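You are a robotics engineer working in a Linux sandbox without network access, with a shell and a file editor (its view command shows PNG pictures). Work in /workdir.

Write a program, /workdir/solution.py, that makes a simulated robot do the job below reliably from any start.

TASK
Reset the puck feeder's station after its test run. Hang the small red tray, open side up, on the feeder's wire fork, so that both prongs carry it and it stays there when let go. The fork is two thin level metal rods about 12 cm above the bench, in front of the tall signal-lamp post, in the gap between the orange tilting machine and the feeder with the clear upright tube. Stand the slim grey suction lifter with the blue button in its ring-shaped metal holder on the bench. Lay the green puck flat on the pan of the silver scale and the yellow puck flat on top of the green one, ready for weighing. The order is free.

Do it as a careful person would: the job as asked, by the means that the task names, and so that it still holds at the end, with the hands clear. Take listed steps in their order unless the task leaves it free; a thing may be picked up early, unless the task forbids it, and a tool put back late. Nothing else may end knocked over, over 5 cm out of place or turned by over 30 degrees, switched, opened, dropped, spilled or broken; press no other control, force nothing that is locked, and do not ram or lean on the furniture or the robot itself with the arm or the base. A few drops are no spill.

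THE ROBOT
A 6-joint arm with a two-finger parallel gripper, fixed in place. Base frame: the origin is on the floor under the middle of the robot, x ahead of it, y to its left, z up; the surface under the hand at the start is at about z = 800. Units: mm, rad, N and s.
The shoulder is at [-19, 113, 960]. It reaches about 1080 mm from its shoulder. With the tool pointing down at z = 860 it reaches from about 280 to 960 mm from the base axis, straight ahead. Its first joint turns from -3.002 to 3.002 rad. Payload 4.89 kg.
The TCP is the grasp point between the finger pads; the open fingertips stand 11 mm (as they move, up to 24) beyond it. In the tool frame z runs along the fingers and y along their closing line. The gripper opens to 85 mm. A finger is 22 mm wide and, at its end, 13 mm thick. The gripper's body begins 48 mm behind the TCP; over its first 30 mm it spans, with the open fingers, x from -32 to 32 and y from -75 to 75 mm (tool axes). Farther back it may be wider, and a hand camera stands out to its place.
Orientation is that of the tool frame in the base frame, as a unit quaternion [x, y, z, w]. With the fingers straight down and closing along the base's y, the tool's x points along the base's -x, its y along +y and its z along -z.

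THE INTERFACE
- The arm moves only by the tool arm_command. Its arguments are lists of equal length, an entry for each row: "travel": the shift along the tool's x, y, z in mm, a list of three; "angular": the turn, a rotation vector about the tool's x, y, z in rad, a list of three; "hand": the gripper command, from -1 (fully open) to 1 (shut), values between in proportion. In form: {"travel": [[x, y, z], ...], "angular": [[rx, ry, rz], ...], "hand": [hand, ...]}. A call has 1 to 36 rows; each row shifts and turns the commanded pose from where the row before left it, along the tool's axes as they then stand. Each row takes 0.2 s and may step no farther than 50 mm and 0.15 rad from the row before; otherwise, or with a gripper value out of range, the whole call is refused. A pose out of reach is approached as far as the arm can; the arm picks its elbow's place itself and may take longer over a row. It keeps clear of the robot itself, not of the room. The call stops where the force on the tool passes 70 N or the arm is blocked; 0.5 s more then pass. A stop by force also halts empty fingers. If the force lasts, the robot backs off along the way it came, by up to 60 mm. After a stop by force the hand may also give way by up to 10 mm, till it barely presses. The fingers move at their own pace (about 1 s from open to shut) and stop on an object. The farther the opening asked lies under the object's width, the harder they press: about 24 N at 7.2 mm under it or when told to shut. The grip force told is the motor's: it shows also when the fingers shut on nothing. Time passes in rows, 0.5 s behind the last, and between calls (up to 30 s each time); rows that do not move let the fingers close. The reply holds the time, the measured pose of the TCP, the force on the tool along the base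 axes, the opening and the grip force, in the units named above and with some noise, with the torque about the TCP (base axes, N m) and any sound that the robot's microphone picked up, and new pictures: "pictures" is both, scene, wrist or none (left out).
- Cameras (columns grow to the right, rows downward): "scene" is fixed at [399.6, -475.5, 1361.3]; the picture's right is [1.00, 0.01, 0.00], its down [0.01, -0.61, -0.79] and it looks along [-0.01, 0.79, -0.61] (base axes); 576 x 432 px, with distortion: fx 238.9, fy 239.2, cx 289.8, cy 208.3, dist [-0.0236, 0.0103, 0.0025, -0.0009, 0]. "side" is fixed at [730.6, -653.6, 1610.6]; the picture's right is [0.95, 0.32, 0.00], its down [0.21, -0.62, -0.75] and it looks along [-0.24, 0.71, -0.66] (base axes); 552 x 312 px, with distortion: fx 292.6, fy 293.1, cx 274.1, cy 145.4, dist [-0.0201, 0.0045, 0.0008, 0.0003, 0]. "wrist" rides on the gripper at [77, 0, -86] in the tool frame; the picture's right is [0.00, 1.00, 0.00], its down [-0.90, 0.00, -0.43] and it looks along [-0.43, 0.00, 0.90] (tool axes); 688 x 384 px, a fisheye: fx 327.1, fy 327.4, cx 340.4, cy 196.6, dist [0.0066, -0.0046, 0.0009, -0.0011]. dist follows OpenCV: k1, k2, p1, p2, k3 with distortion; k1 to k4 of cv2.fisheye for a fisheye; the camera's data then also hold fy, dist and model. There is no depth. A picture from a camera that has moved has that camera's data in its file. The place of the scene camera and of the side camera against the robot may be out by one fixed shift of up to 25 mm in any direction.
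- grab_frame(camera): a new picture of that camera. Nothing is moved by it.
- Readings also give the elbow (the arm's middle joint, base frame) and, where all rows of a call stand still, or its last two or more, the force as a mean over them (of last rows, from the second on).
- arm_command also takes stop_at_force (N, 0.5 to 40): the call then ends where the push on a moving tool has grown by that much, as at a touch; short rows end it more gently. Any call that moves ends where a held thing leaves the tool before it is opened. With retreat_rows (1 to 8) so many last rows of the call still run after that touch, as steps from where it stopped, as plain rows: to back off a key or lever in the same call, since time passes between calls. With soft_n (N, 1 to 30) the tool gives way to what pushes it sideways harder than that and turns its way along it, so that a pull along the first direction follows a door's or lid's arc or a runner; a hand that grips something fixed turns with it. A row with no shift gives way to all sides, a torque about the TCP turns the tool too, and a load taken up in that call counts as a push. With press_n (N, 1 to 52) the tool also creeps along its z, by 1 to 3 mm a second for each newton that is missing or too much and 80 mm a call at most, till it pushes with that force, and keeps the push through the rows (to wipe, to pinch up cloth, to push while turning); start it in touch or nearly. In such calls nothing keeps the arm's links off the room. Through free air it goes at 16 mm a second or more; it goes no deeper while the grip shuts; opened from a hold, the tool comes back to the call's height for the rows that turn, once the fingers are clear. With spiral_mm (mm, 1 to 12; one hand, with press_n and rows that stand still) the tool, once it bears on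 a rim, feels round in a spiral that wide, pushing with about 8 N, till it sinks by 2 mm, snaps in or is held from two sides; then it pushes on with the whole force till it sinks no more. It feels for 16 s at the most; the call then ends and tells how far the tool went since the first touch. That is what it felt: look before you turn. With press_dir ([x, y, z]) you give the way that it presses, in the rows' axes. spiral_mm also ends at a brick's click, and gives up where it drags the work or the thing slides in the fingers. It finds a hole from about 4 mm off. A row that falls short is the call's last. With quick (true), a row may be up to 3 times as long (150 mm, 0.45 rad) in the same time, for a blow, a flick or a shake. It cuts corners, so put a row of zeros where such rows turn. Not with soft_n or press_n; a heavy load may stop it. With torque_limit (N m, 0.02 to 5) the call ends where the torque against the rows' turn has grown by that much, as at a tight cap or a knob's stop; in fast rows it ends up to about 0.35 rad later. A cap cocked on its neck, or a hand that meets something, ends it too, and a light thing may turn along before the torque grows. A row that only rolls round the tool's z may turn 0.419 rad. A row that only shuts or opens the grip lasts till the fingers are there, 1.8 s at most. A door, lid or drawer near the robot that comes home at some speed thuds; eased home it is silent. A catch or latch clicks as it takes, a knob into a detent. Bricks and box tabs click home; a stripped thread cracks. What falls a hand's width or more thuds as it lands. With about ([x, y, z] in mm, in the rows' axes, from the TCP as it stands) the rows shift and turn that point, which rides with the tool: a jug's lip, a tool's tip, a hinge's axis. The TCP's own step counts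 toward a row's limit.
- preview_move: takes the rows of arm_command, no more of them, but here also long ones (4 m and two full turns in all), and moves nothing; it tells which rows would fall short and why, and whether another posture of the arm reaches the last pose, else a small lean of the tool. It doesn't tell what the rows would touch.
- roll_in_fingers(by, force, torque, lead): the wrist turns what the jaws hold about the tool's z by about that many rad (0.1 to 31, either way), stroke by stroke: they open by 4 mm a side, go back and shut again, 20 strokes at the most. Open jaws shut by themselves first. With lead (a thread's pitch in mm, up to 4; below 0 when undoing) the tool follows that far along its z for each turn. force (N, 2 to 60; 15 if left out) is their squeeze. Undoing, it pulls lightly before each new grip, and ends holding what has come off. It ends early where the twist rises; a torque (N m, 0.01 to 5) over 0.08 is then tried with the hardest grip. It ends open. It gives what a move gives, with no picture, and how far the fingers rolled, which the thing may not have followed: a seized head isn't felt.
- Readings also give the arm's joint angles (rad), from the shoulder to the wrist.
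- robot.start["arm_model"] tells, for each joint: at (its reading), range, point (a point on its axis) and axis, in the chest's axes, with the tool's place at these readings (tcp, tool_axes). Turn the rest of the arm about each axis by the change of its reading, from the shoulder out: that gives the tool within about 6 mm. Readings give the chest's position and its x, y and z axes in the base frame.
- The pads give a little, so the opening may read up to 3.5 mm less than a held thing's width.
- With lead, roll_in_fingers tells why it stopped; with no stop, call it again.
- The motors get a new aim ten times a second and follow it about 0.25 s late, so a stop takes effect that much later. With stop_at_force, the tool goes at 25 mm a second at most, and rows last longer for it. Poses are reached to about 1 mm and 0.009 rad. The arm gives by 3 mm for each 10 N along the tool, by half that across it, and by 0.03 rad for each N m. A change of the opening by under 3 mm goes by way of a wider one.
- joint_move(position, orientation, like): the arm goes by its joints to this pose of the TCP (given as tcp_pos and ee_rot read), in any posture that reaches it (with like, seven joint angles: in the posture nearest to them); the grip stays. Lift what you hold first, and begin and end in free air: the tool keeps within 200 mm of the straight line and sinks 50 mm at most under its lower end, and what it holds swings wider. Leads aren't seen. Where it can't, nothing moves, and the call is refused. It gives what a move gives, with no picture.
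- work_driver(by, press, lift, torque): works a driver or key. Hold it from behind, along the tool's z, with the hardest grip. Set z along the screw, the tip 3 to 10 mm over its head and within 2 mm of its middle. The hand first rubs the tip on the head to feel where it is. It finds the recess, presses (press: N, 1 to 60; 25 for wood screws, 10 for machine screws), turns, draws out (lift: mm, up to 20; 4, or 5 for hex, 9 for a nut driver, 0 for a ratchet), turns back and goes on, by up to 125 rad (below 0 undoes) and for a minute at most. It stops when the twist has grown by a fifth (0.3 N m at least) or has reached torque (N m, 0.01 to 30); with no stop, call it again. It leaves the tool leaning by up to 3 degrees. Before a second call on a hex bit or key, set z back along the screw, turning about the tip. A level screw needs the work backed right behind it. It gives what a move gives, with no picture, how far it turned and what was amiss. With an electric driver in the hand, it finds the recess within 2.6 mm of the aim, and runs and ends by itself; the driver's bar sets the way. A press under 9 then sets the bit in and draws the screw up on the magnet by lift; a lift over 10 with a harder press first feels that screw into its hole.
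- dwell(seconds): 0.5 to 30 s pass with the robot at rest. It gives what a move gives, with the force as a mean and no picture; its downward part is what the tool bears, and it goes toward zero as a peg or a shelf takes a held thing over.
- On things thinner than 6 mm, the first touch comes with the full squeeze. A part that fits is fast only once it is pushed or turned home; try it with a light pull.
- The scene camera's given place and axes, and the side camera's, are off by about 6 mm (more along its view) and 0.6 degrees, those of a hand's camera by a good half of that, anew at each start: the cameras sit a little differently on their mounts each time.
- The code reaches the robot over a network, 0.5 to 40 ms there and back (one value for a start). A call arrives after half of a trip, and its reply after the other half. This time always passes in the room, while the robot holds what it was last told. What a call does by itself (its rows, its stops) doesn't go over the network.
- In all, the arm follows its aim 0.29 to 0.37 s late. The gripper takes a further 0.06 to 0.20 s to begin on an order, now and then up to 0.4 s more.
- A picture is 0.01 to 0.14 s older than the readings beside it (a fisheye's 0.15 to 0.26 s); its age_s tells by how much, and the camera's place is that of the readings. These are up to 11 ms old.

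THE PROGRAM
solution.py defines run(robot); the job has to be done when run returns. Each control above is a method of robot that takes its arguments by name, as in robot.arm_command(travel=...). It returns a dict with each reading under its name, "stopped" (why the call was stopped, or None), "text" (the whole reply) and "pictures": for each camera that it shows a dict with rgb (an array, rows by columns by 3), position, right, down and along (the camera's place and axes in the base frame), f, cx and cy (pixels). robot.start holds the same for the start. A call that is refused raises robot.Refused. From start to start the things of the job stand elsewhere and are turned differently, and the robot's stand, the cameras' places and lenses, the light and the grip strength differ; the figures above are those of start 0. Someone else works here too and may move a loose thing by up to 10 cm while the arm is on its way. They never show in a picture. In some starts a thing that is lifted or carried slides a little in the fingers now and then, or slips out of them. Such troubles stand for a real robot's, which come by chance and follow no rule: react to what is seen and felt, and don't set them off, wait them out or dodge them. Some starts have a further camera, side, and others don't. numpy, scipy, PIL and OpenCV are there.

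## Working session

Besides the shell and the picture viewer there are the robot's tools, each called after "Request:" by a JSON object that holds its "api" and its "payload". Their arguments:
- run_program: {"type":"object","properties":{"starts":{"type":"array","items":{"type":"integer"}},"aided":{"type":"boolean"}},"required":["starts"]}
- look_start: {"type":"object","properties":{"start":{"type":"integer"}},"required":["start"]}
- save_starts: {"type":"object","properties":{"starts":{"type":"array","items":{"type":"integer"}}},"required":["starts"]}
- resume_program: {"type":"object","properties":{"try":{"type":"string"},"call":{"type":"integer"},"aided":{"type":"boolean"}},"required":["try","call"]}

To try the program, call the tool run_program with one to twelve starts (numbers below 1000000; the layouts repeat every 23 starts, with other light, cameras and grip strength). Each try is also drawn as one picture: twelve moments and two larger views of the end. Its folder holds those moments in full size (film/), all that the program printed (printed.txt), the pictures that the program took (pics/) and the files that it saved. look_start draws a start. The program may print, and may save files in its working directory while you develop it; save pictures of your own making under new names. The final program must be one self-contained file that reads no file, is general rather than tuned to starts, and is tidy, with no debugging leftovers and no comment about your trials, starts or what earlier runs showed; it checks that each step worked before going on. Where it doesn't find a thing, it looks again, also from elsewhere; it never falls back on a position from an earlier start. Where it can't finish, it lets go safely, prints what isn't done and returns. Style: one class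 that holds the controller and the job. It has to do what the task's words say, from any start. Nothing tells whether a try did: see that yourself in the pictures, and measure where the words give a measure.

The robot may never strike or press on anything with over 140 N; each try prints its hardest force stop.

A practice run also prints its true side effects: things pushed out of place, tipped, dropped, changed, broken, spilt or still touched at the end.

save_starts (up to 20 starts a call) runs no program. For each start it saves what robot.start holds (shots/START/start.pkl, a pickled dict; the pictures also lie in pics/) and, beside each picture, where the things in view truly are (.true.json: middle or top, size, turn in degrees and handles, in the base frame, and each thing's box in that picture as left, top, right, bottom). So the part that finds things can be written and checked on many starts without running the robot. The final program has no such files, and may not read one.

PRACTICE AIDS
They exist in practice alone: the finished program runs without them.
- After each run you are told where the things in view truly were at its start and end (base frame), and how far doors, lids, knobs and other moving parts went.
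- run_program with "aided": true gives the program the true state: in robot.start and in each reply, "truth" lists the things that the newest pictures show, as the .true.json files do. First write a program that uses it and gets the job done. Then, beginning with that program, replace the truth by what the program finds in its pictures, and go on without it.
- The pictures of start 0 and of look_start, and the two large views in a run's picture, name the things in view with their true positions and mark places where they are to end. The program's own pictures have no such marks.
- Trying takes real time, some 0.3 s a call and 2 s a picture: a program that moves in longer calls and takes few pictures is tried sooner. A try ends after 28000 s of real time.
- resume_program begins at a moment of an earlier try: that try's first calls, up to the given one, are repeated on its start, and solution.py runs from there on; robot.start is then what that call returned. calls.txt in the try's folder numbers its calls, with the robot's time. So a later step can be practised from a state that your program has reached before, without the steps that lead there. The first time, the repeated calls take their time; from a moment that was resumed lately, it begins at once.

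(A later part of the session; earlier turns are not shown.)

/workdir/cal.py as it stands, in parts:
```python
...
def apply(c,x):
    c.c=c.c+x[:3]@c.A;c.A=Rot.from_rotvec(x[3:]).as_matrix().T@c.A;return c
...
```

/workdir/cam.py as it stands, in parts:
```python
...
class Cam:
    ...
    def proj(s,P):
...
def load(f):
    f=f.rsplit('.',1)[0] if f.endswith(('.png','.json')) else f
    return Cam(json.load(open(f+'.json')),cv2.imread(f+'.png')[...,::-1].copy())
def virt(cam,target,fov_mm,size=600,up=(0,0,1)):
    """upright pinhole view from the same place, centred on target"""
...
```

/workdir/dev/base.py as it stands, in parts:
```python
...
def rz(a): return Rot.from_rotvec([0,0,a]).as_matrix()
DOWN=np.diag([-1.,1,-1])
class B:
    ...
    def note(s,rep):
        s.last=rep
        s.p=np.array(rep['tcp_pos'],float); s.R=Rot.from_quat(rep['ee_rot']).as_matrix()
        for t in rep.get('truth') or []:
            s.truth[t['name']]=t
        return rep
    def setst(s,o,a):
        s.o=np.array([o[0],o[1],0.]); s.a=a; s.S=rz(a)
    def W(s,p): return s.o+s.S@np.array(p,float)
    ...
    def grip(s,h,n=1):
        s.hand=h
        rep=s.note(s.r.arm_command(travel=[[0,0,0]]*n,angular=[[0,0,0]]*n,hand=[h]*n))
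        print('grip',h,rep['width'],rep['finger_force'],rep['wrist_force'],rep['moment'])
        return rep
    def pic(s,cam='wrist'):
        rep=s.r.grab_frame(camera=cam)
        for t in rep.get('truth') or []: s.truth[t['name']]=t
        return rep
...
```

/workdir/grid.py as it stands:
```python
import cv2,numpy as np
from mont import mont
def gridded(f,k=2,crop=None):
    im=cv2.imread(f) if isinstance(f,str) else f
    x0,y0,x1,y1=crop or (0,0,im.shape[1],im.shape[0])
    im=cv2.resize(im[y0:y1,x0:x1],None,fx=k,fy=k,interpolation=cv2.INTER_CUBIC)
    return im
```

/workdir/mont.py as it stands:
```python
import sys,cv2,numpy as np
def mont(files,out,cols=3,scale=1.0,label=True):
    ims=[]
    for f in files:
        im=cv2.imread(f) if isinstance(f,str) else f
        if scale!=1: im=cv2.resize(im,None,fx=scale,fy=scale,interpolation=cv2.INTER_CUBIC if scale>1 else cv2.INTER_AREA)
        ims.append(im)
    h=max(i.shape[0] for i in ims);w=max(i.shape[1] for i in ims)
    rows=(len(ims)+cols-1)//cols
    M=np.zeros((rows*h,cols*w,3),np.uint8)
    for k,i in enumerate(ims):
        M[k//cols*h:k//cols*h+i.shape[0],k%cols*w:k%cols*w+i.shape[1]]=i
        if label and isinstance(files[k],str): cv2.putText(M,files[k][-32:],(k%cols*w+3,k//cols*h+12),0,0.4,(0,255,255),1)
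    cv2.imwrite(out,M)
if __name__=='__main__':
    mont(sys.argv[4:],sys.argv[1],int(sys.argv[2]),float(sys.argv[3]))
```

View /tmp/m.png

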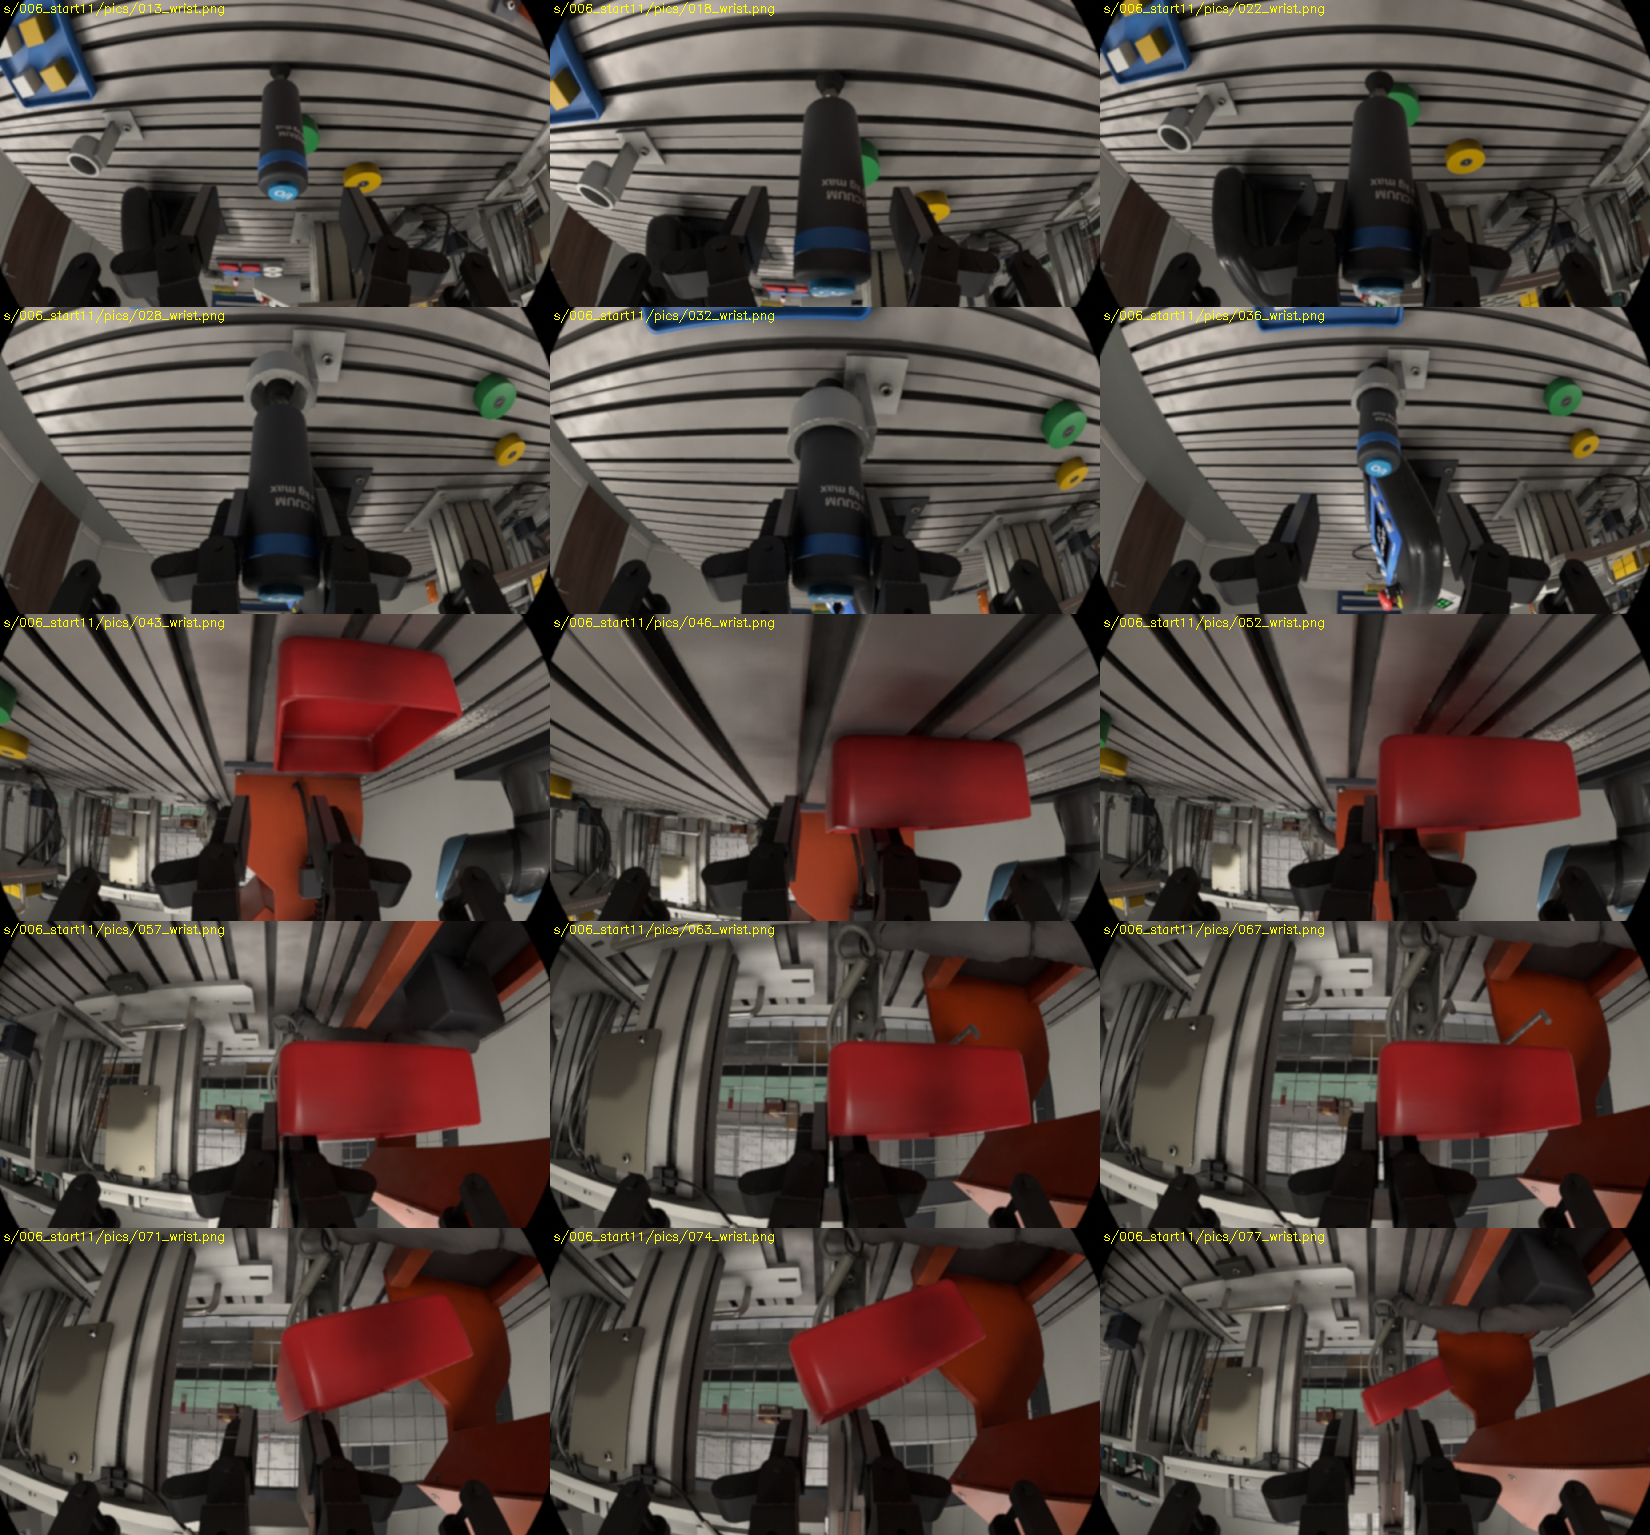

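```bash
cd /workdir; ls runs/006_start11/pics/*scene.png runs/006_start11/pics/*side.png runs/006_start11/film | tr '\n' ' '; grep -n -A12 '^clock' runs/006_start11/printed.txt | grep -E 'joint ang|tcp_pos|elbow' | head -9; grep 'blocked' runs/006_start11/printed.txt | grep -o 'q \[.*\]'; python3 - <<'E'
from grid import *
import glob
S=sorted(glob.glob('runs/006_start11/pics/*scene.png'))[1:];D=sorted(glob.glob('runs/006_start11/pics/*side.png'))[1:]
mont([gridded(S[-1],1.6),gridded(D[-1],1.6)],'/tmp/m.png',2)
E
```

```text
runs/006_start11/pics/000_scene.png runs/006_start11/pics/000_side.png runs/006_start11/pics/058_scene.png runs/006_start11/pics/059_side.png runs/006_start11/pics/064_scene.png  runs/006_start11/film: 00_0s.png 01_11s.png 02_16s.png 03_27s.png 04_38s.png 05_51s.png 06_52s.png 07_61s.png 08_74s.png 09_85s.png 10_90s.png 11_101s.png 23-tcp_pos: [733.2, -369.3, 916.4]
29-joint angles: [-0.773, 0.599, 0.0, 1.531, 2.452, 1.269, -0.726]
30-elbow: [236.9, -164.5, 1309.8]
55-tcp_pos: [672.7, 336.8, 995.5]
61-joint angles: [0.028, 0.426, 0.0, 1.689, 2.19, 0.698, -1.503]
62-elbow: [236.0, 12.6, 1346.0]
91-tcp_pos: [342.8, -376.5, 841.5]
97-joint angles: [-1.216, 0.213, 0.0, 2.199, 2.414, 1.567, -1.218]
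98-elbow: [96.5, -85.6, 1372.3]
q [0.007, 0.412, 0.0, 1.712, 2.152, 0.698, -1.546]
q [0.028, 0.426, 0.0, 1.689, 2.19, 0.698, -1.503]
```

View /tmp/m.png

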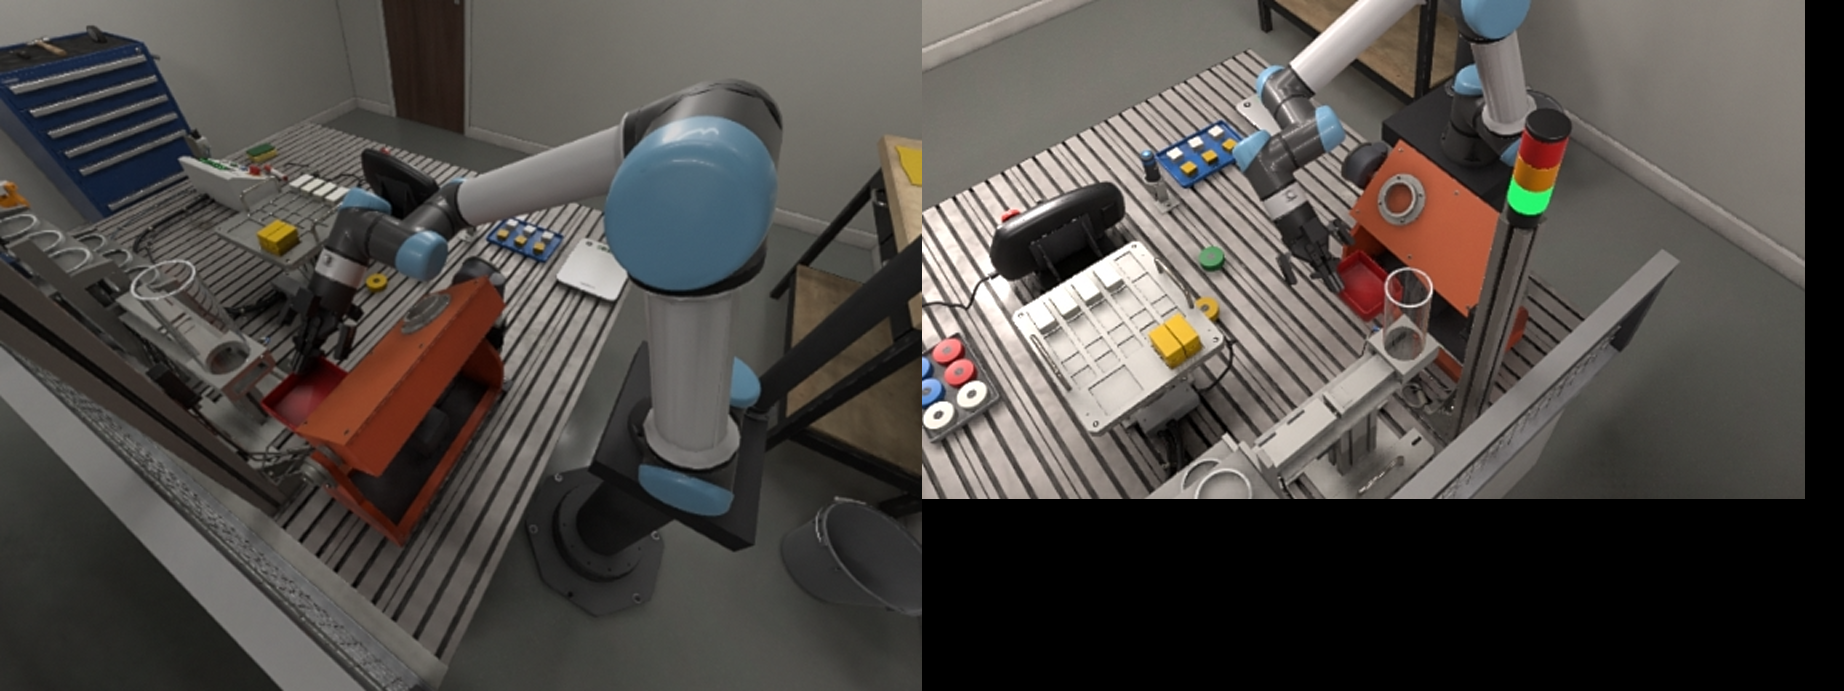

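```bash
cd /workdir; cat > kin.py <<'E'
import numpy as np,pickle
from scipy.spatial.transform import Rotation as Rot
def fk(am,q):
    R=np.eye(3);t=np.zeros(3);P=[];A=[]
    for i in range(7):
        p=np.array(am['point'][i]);a=np.array(am['axis'][i])
        P.append(R@p+t+[0,0,960]);A.append(R@a)
        Ri=Rot.from_rotvec(a*(q[i]-am['at'][i])).as_matrix()
        t=t+R@(p-Ri@p);R=R@Ri
    return np.array(P),np.array(A),R@am['tcp']+t+[0,0,960]
E
python3 - <<'E'
from kin import *
from cal import *
from mont import mont
am=pickle.load(open('shots/11/start.pkl','rb'))['arm_model']
O=np.array([611,405,0])
n=np.array([np.sin(np.radians(41)),0,np.cos(np.radians(41))]);u=np.array([n[2],0,-n[0]]);c0=np.array([-137,-136,1057])
for q in([0.007, 0.412, 0.0, 1.712, 2.152, 0.698, -1.546],[0.028, 0.426, 0.0, 1.689, 2.19, 0.698, -1.503],[0.023, 0.389, 0.0, 1.726, 2.143, 0.7, -1.538]):
    P,A,t=fk(am,q);print(np.round(P[3:]-O).tolist(),np.round(t,1),'w2 in cradle frame',np.round([(P[5]-O-c0)@u,(P[5]-O)[1],(P[5]-O-c0)@n]),np.round(A[5],2))
x=np.load('cal0.npy');O=np.array([611,505,0])
ims=[]
a=np.linspace(0,2*np.pi,30)
def circ(r,h,uu=0,y=-215): return O+c0+np.outer(uu+r*np.cos(a),u)+np.outer(y+136+r*np.sin(a),[0,1,0])+h*n
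for k in('054','033','051'):
    c=apply(load(f'runs/005_start0/pics/{k}_wrist.png'),x) if k!='033' else apply(load('runs/004_start0/pics/011_wrist.png'),x)
    v=virt(c,O+c0+[0,-79,0]+30*n,260,520);im=v.rgb[...,::-1].copy()
    for cc,col in((circ(46,30),(0,255,0)),(circ(35,48),(255,0,0))):
        for p in v.proj(cc): cv2.circle(im,tuple(np.round(p).astype(int)),1,col,-1)
    for su in(-83,83):
        for h in(-30,30): cv2.circle(im,tuple(np.round(v.proj(O+c0+su*u+h*n+[0,-156,0])).astype(int)),2,(0,255,255),-1)
    ims.append(im)
mont(ims,'/tmp/m.png',3)
ims=[]
import json
for f,q in(('064_scene',[0.007, 0.412, 0.0, 1.712, 2.152, 0.698, -1.546]),('059_side',[-0.227, 0.358, 0.0, 1.754, 1.85, 0.728, -1.916])):
    c=load(f'runs/006_start11/pics/{f}.png');P,A,t=fk(am,q)
    v=virt(c,P[5],520,520);im=v.rgb[...,::-1].copy()
    for p in list(P[3:])+[P[5]+A[5]*50,P[4]+A[4]*50,P[6]-A[6]*50,t]:
        uv=v.proj(p);r=40*v.fx/((p-v.c)@v.A[2]);cv2.circle(im,tuple(np.round(uv).astype(int)),2,(0,255,255),-1)
    for p in P[4:]:
        uv=v.proj(p);r=58*v.fx/((p-v.c)@v.A[2]);cv2.circle(im,tuple(np.round(uv).astype(int)),int(r),(0,255,0),1)
    ims.append(im)
m=cv2.imread('/tmp/m.png');mont([m[:,:520],m[:,520:1040],m[:,1040:]]+ims,'/tmp/m.png',3)
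E
```

```text
[[-381.0, -397.0, 1349.0], [-47.0, -394.0, 1144.0], [-48.0, -267.0, 1144.0], [53.0, -190.0, 1082.0]] [665.8 323.8 990.8] w2 in cradle frame [  10. -267.  124.] [-1.   -0.01 -0.03]
[[-376.0, -393.0, 1347.0], [-40.0, -384.0, 1144.0], [-44.0, -257.0, 1144.0], [58.0, -177.0, 1088.0]] [673.2 336.8 996.5] w2 in cradle frame [  13. -257.  127.] [-1.   -0.03 -0.08]
[[-390.0, -394.0, 1353.0], [-55.0, -387.0, 1150.0], [-58.0, -260.0, 1150.0], [42.0, -181.0, 1089.0]] [653.4 332.9 997.3] w2 in cradle frame [  -1. -260.  122.] [-1.   -0.02 -0.03]
```

View /tmp/m.png

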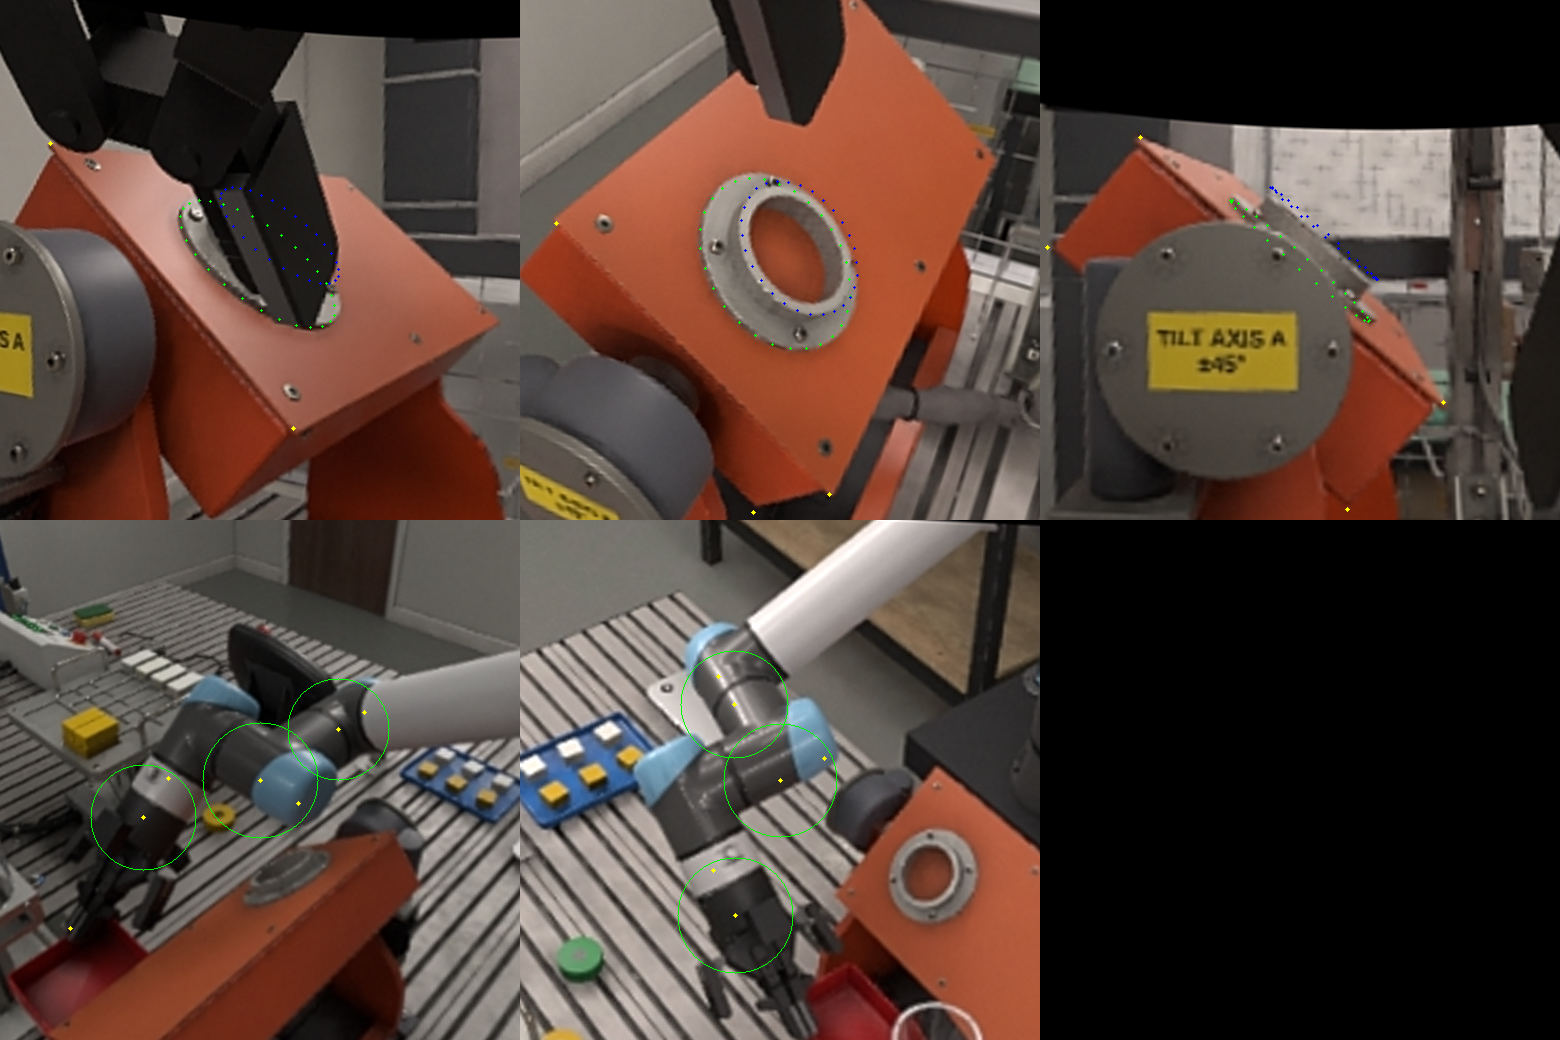

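```bash
cd /workdir; cat > dev/e4.py <<'E'
def run(robot):
    import io,contextlib
    b=B(robot)
    a=0; b.setst([611,505],0)
    def ori(yaw,tilt): return rz(np.radians(yaw)+a)@Rot.from_rotvec([0,-np.radians(tilt),0]).as_matrix()@DOWN
    def go(p,yaw,tilt,**k):
        with contextlib.redirect_stdout(io.StringIO()): return b.go(b.W(p),ori(yaw,tilt),**k)
    def op(w): b.grip(1-2*w/85)
    def still(): return b.note(robot.dwell(seconds=0.5))
    go([-257,-137,1260],0,0); go([-211,-600,1260],0,0); op(3)
    poses=[]
    for yaw in(0,90,-90):
        go([-211,-800,1130],yaw,0); r=still(); b.pic('scene'); poses.append((b.p,b.R))
    op(60); r=still(); b.pic('scene'); poses.append((b.p,b.R)); op(3)
    pickle.dump(poses,open('hand_poses.pkl','wb'))
    go([-100,-650,1150],0,0); go([50,-450,1100],90,30); go([50,-250,1000],90,30)
    for t,z,x in((30,977,44),(25,977,44),(35,977,50),(30,965,48),(30,990,44),(30,977,60)):
        go([x,-85,z],90,t); go([x,-85,z],90,t)
        r=go([x,-15,z],90,t,stop_at_force=3,step=10)
        print('head',t,z,x,'->',np.round(b.p-b.o,1),r['wrist_force'],r['moment'],(r['stopped'] or '')[:60],[l for l in r['text'].split('\n') if 'hardest' in l])
        go([x,-85,z],90,t)
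    for t,y in((38,-60),(42,-30)):
        go([75,-90,985],90,t); 
        for k in range(22):
            r=go([66-k*1.5,y-k*0,984-k*1.5],90,t)
            hp=[l for l in r['text'].split('\n') if 'hardest' in l]
            if hp or r['stopped'] or k%4==0: print('wrist',t,np.round(b.p-b.o,1),[66-k*1.5,y,984-k*1.5],r['joint angles'],r['wrist_force'],(r['stopped'] or '')[:50],hp)
            if hp or r['stopped']: break
        go([75,-90,990],90,t)
        if hp: break
    go([60,-300,1050],90,30)
E
cat dev/base.py dev/e4.py > solution.py
```

```text
(no output)
```

Request:
{"api": "run_program", "payload": {"starts": [0], "aided": true}}

```text
start 0: the program ran to its end; ended at 90 s after 63 calls; force stops 0; side effects: none; picture: runs/007_start0/film.png
truly, at the start (base frame, mm): catch tray middle [346.0, 27.0, 817.0], turned -52.0 degrees; tray fork under the feeder outlet top [611.0, 505.0, 925.0], turned 0.0 degrees; suction lifter middle [689.0, -114.0, 864.0], turned 88.0 degrees; lifter holder top [735.0, -270.0, 842.0], turned 0.0 degrees; puck middle [806.0, -17.0, 810.0], turned 162.0 degrees; bench scale pan top [345.0, -245.0, 818.0], turned 0.0 degrees; puck middle [799.0, 279.0, 810.0], turned 55.0 degrees; orange cradle middle [474.0, 369.0, 1057.0], turned to 41.0 degrees (shut -45.0, open 45.0)
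truly, at the end (base frame, mm): catch tray middle [346.0, 27.0, 817.0], turned -52.0 degrees; tray fork under the feeder outlet top [611.0, 505.0, 925.0], turned 0.0 degrees; suction lifter middle [689.0, -114.0, 864.0], turned 88.0 degrees; lifter holder top [735.0, -270.0, 842.0], turned 0.0 degrees; puck middle [806.0, -17.0, 810.0], turned 162.0 degrees; bench scale pan top [345.0, -245.0, 818.0], turned 0.0 degrees; puck middle [799.0, 279.0, 810.0], turned 55.0 degrees; orange cradle middle [474.0, 369.0, 1057.0], turned to 41.0 degrees (shut -45.0, open 45.0); box middle [930.0, 223.0, 1016.0], turned 1.0 degrees; box middle [932.0, 225.0, 996.0], turned 1.0 degrees; box middle [962.0, 223.0, 1016.0], turned 0.0 degrees; box middle [963.0, 225.0, 996.0], turned 1.0 degrees; pusher middle [797.0, 505.0, 1055.0], slid to 0.0 (shut 0.0, open 78.0); lifter button middle [689.0, -114.0, 931.0], slid to -0.0 (shut 0.0, open 2.0); pocket tray middle [1006.0, 122.0, 1009.0], turned 1.0 degrees; box middle [966.0, 20.0, 996.0], turned 1.0 degrees
truly, parts that move: orange cradle turns from -45 (shut) to 45 (open) degrees: 41 at the start, 41 to 41 on the way, 41 at the end; lifter button slides from 0 (shut) to 2 (open) mm: -0 at the start, -0 to -0 on the way, -0 at the end; bench scale tare button slides from 0 (shut) to 2 (open) mm: -0 at the start, -0 to -0 on the way, -0 at the end; pusher slides from 0 (shut) to 78 (open) mm: 0 at the start, 0 to 0 on the way, 0 at the end
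grip 0.9294117647058824 3.5 0.0 [-0.6, 0.2, -0.2] [-0.01, -0.05, -0.01]
grip -0.41176470588235303 60.1 0.1 [0.1, -0.1, 0.6] [0.02, 0.0, 0.03]
grip 0.9294117647058824 2.7 0.1 [0.6, -0.1, -0.2] [-0.02, 0.0, 0.06]
head 30 977 44 -> [ 45.  -43.2 976.7] [-0.2, -0.3, 0.7] [0.02, -0.01, -0.02] stopped in row 6: the force on the tool changed by as much a []
head 25 977 44 -> [ 44.9 -52.  976.8] [-0.6, 0.7, -0.3] [-0.01, 0.0, 0.0] stopped in row 5: the force on the tool changed by as much a []
head 35 977 50 -> [ 50.9 -34.2 977. ] [0.7, -1.4, -0.4] [0.0, -0.02, 0.0] stopped in row 7: the force on the tool changed by as much a []
head 30 965 48 -> [ 47.8 -43.3 965.2] [-0.8, -2.0, 0.8] [0.11, -0.07, 0.01] stopped in row 5: the force on the tool changed by as much a []
head 30 990 44 -> [ 42.3 -34.7 990.5] [-1.0, -0.4, -0.4] [0.01, 0.02, -0.01] stopped in row 7: the force on the tool changed by as much a []
head 30 977 60 -> [ 60.3 -43.3 976.4] [-0.5, -0.2, -0.5] [-0.02, -0.01, 0.01] stopped in row 6: the force on the tool changed by as much a []
wrist 38 [ 65.8 -59.9 983.7] [66.0, -60, 984.0] [0.25, 0.541, 0.0, 1.477, 2.21, 0.93, -1.26] [-0.1, 0.4, 0.0]  []
wrist 38 [ 60.6 -60.4 977.3] [60.0, -60, 978.0] [0.251, 0.539, 0.0, 1.496, 2.222, 0.929, -1.258] [-0.1, -0.3, -0.1]  []
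wrist 38 [ 54.3 -60.2 971.4] [54.0, -60, 972.0] [0.257, 0.532, 0.0, 1.524, 2.25, 0.939, -1.255] [0.0, -0.4, 0.1]  []
wrist 38 [ 48.2 -60.1 966.2] [48.0, -60, 966.0] [0.257, 0.527, 0.0, 1.552, 2.276, 0.93, -1.253] [0.1, 0.6, 0.1]  []
wrist 38 [ 52.2 -58.  975.7] [42.0, -60, 960.0] [0.258, 0.524, 0.0, 1.532, 2.264, 0.932, -1.25] [1.3, -0.4, 1.1] stopped in row 1: the arm was blocked (forearm on  ['hardest press of base, trunk or arm so far: 77 N']
```

```bash
cd /workdir; tail -12 runs/007_start0/calls.txt | cut -c1-160; ls runs/007_start0; python3 - <<'E'
from kin import *
from cal import *
from mont import mont
am=pickle.load(open('shots/0/start.pkl','rb'))['arm_model']
O=np.array([611,505,0])
n=np.array([np.sin(np.radians(41)),0,np.cos(np.radians(41))]);u=np.array([n[2],0,-n[0]]);c0=np.array([-137,-136,1057])
for q in([0.257, 0.527, 0.0, 1.552, 2.276, 0.93, -1.253],):
    P,A,t=fk(am,q);e=P[5]+50*A[5]-O
    print(np.round(t-O,1),np.round(P[4:]-O).tolist(),'end',np.round(e),np.round([(e-c0)@u,(e-c0)@n],1),np.round(A[5],2))
poses=pickle.load(open('runs/007_start0/hand_poses.pkl','rb'))
ims=[]
for f,(p,R) in zip(sorted(glob.glob('runs/007_start0/pics/*scene.png'))[1:],poses):
    c=load(f)
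    # orthographic picture of the tool plane facing the camera
    side=R[:,0] if abs(R[1,0])<0.5 else R[:,1]
    s=np.arange(-130,130,0.5);z=np.arange(-200,40,0.5)
    G=p+s[None,:,None]*side+z[:,None,None]*R[:,2]
    m=c.proj(G).astype(np.float32);im=cv2.remap(c.rgb,m[...,0],m[...,1],cv2.INTER_CUBIC)[...,::-1].copy()
    im=(255*(im/255.)**0.6).astype(np.uint8)
    for a in range(-120,130,20):
        for b in range(-200,40,20): cv2.circle(im,(int((a+130)*2),int((b+200)*2)),1 if a and b else 2,(0,255,0),-1)
    ims.append(im)
mont(ims,'/tmp/m.png',4,0.9)
E
```

```text
52 76.5 s arm_command
53 78.2 s arm_command
54 80.0 s arm_command
55 80.8 s arm_command
56 81.7 s arm_command
57 82.5 s arm_command
58 83.4 s arm_command
59 84.4 s arm_command
60 85.3 s arm_command
61 87.1 s arm_command
62 88.2 s arm_command
63 90.1 s arm_command
calls.txt
film
film.png
hand_poses.pkl
pics
printed.txt
solution.py
[ 47.7 -59.5 965.9] [[-15.0, -357.0, 1137.0], [-47.0, -234.0, 1137.0], [48.0, -147.0, 1078.0]] end [ -94. -247. 1127.] [-13.8  80.6] [-0.95 -0.25 -0.2 ]
```

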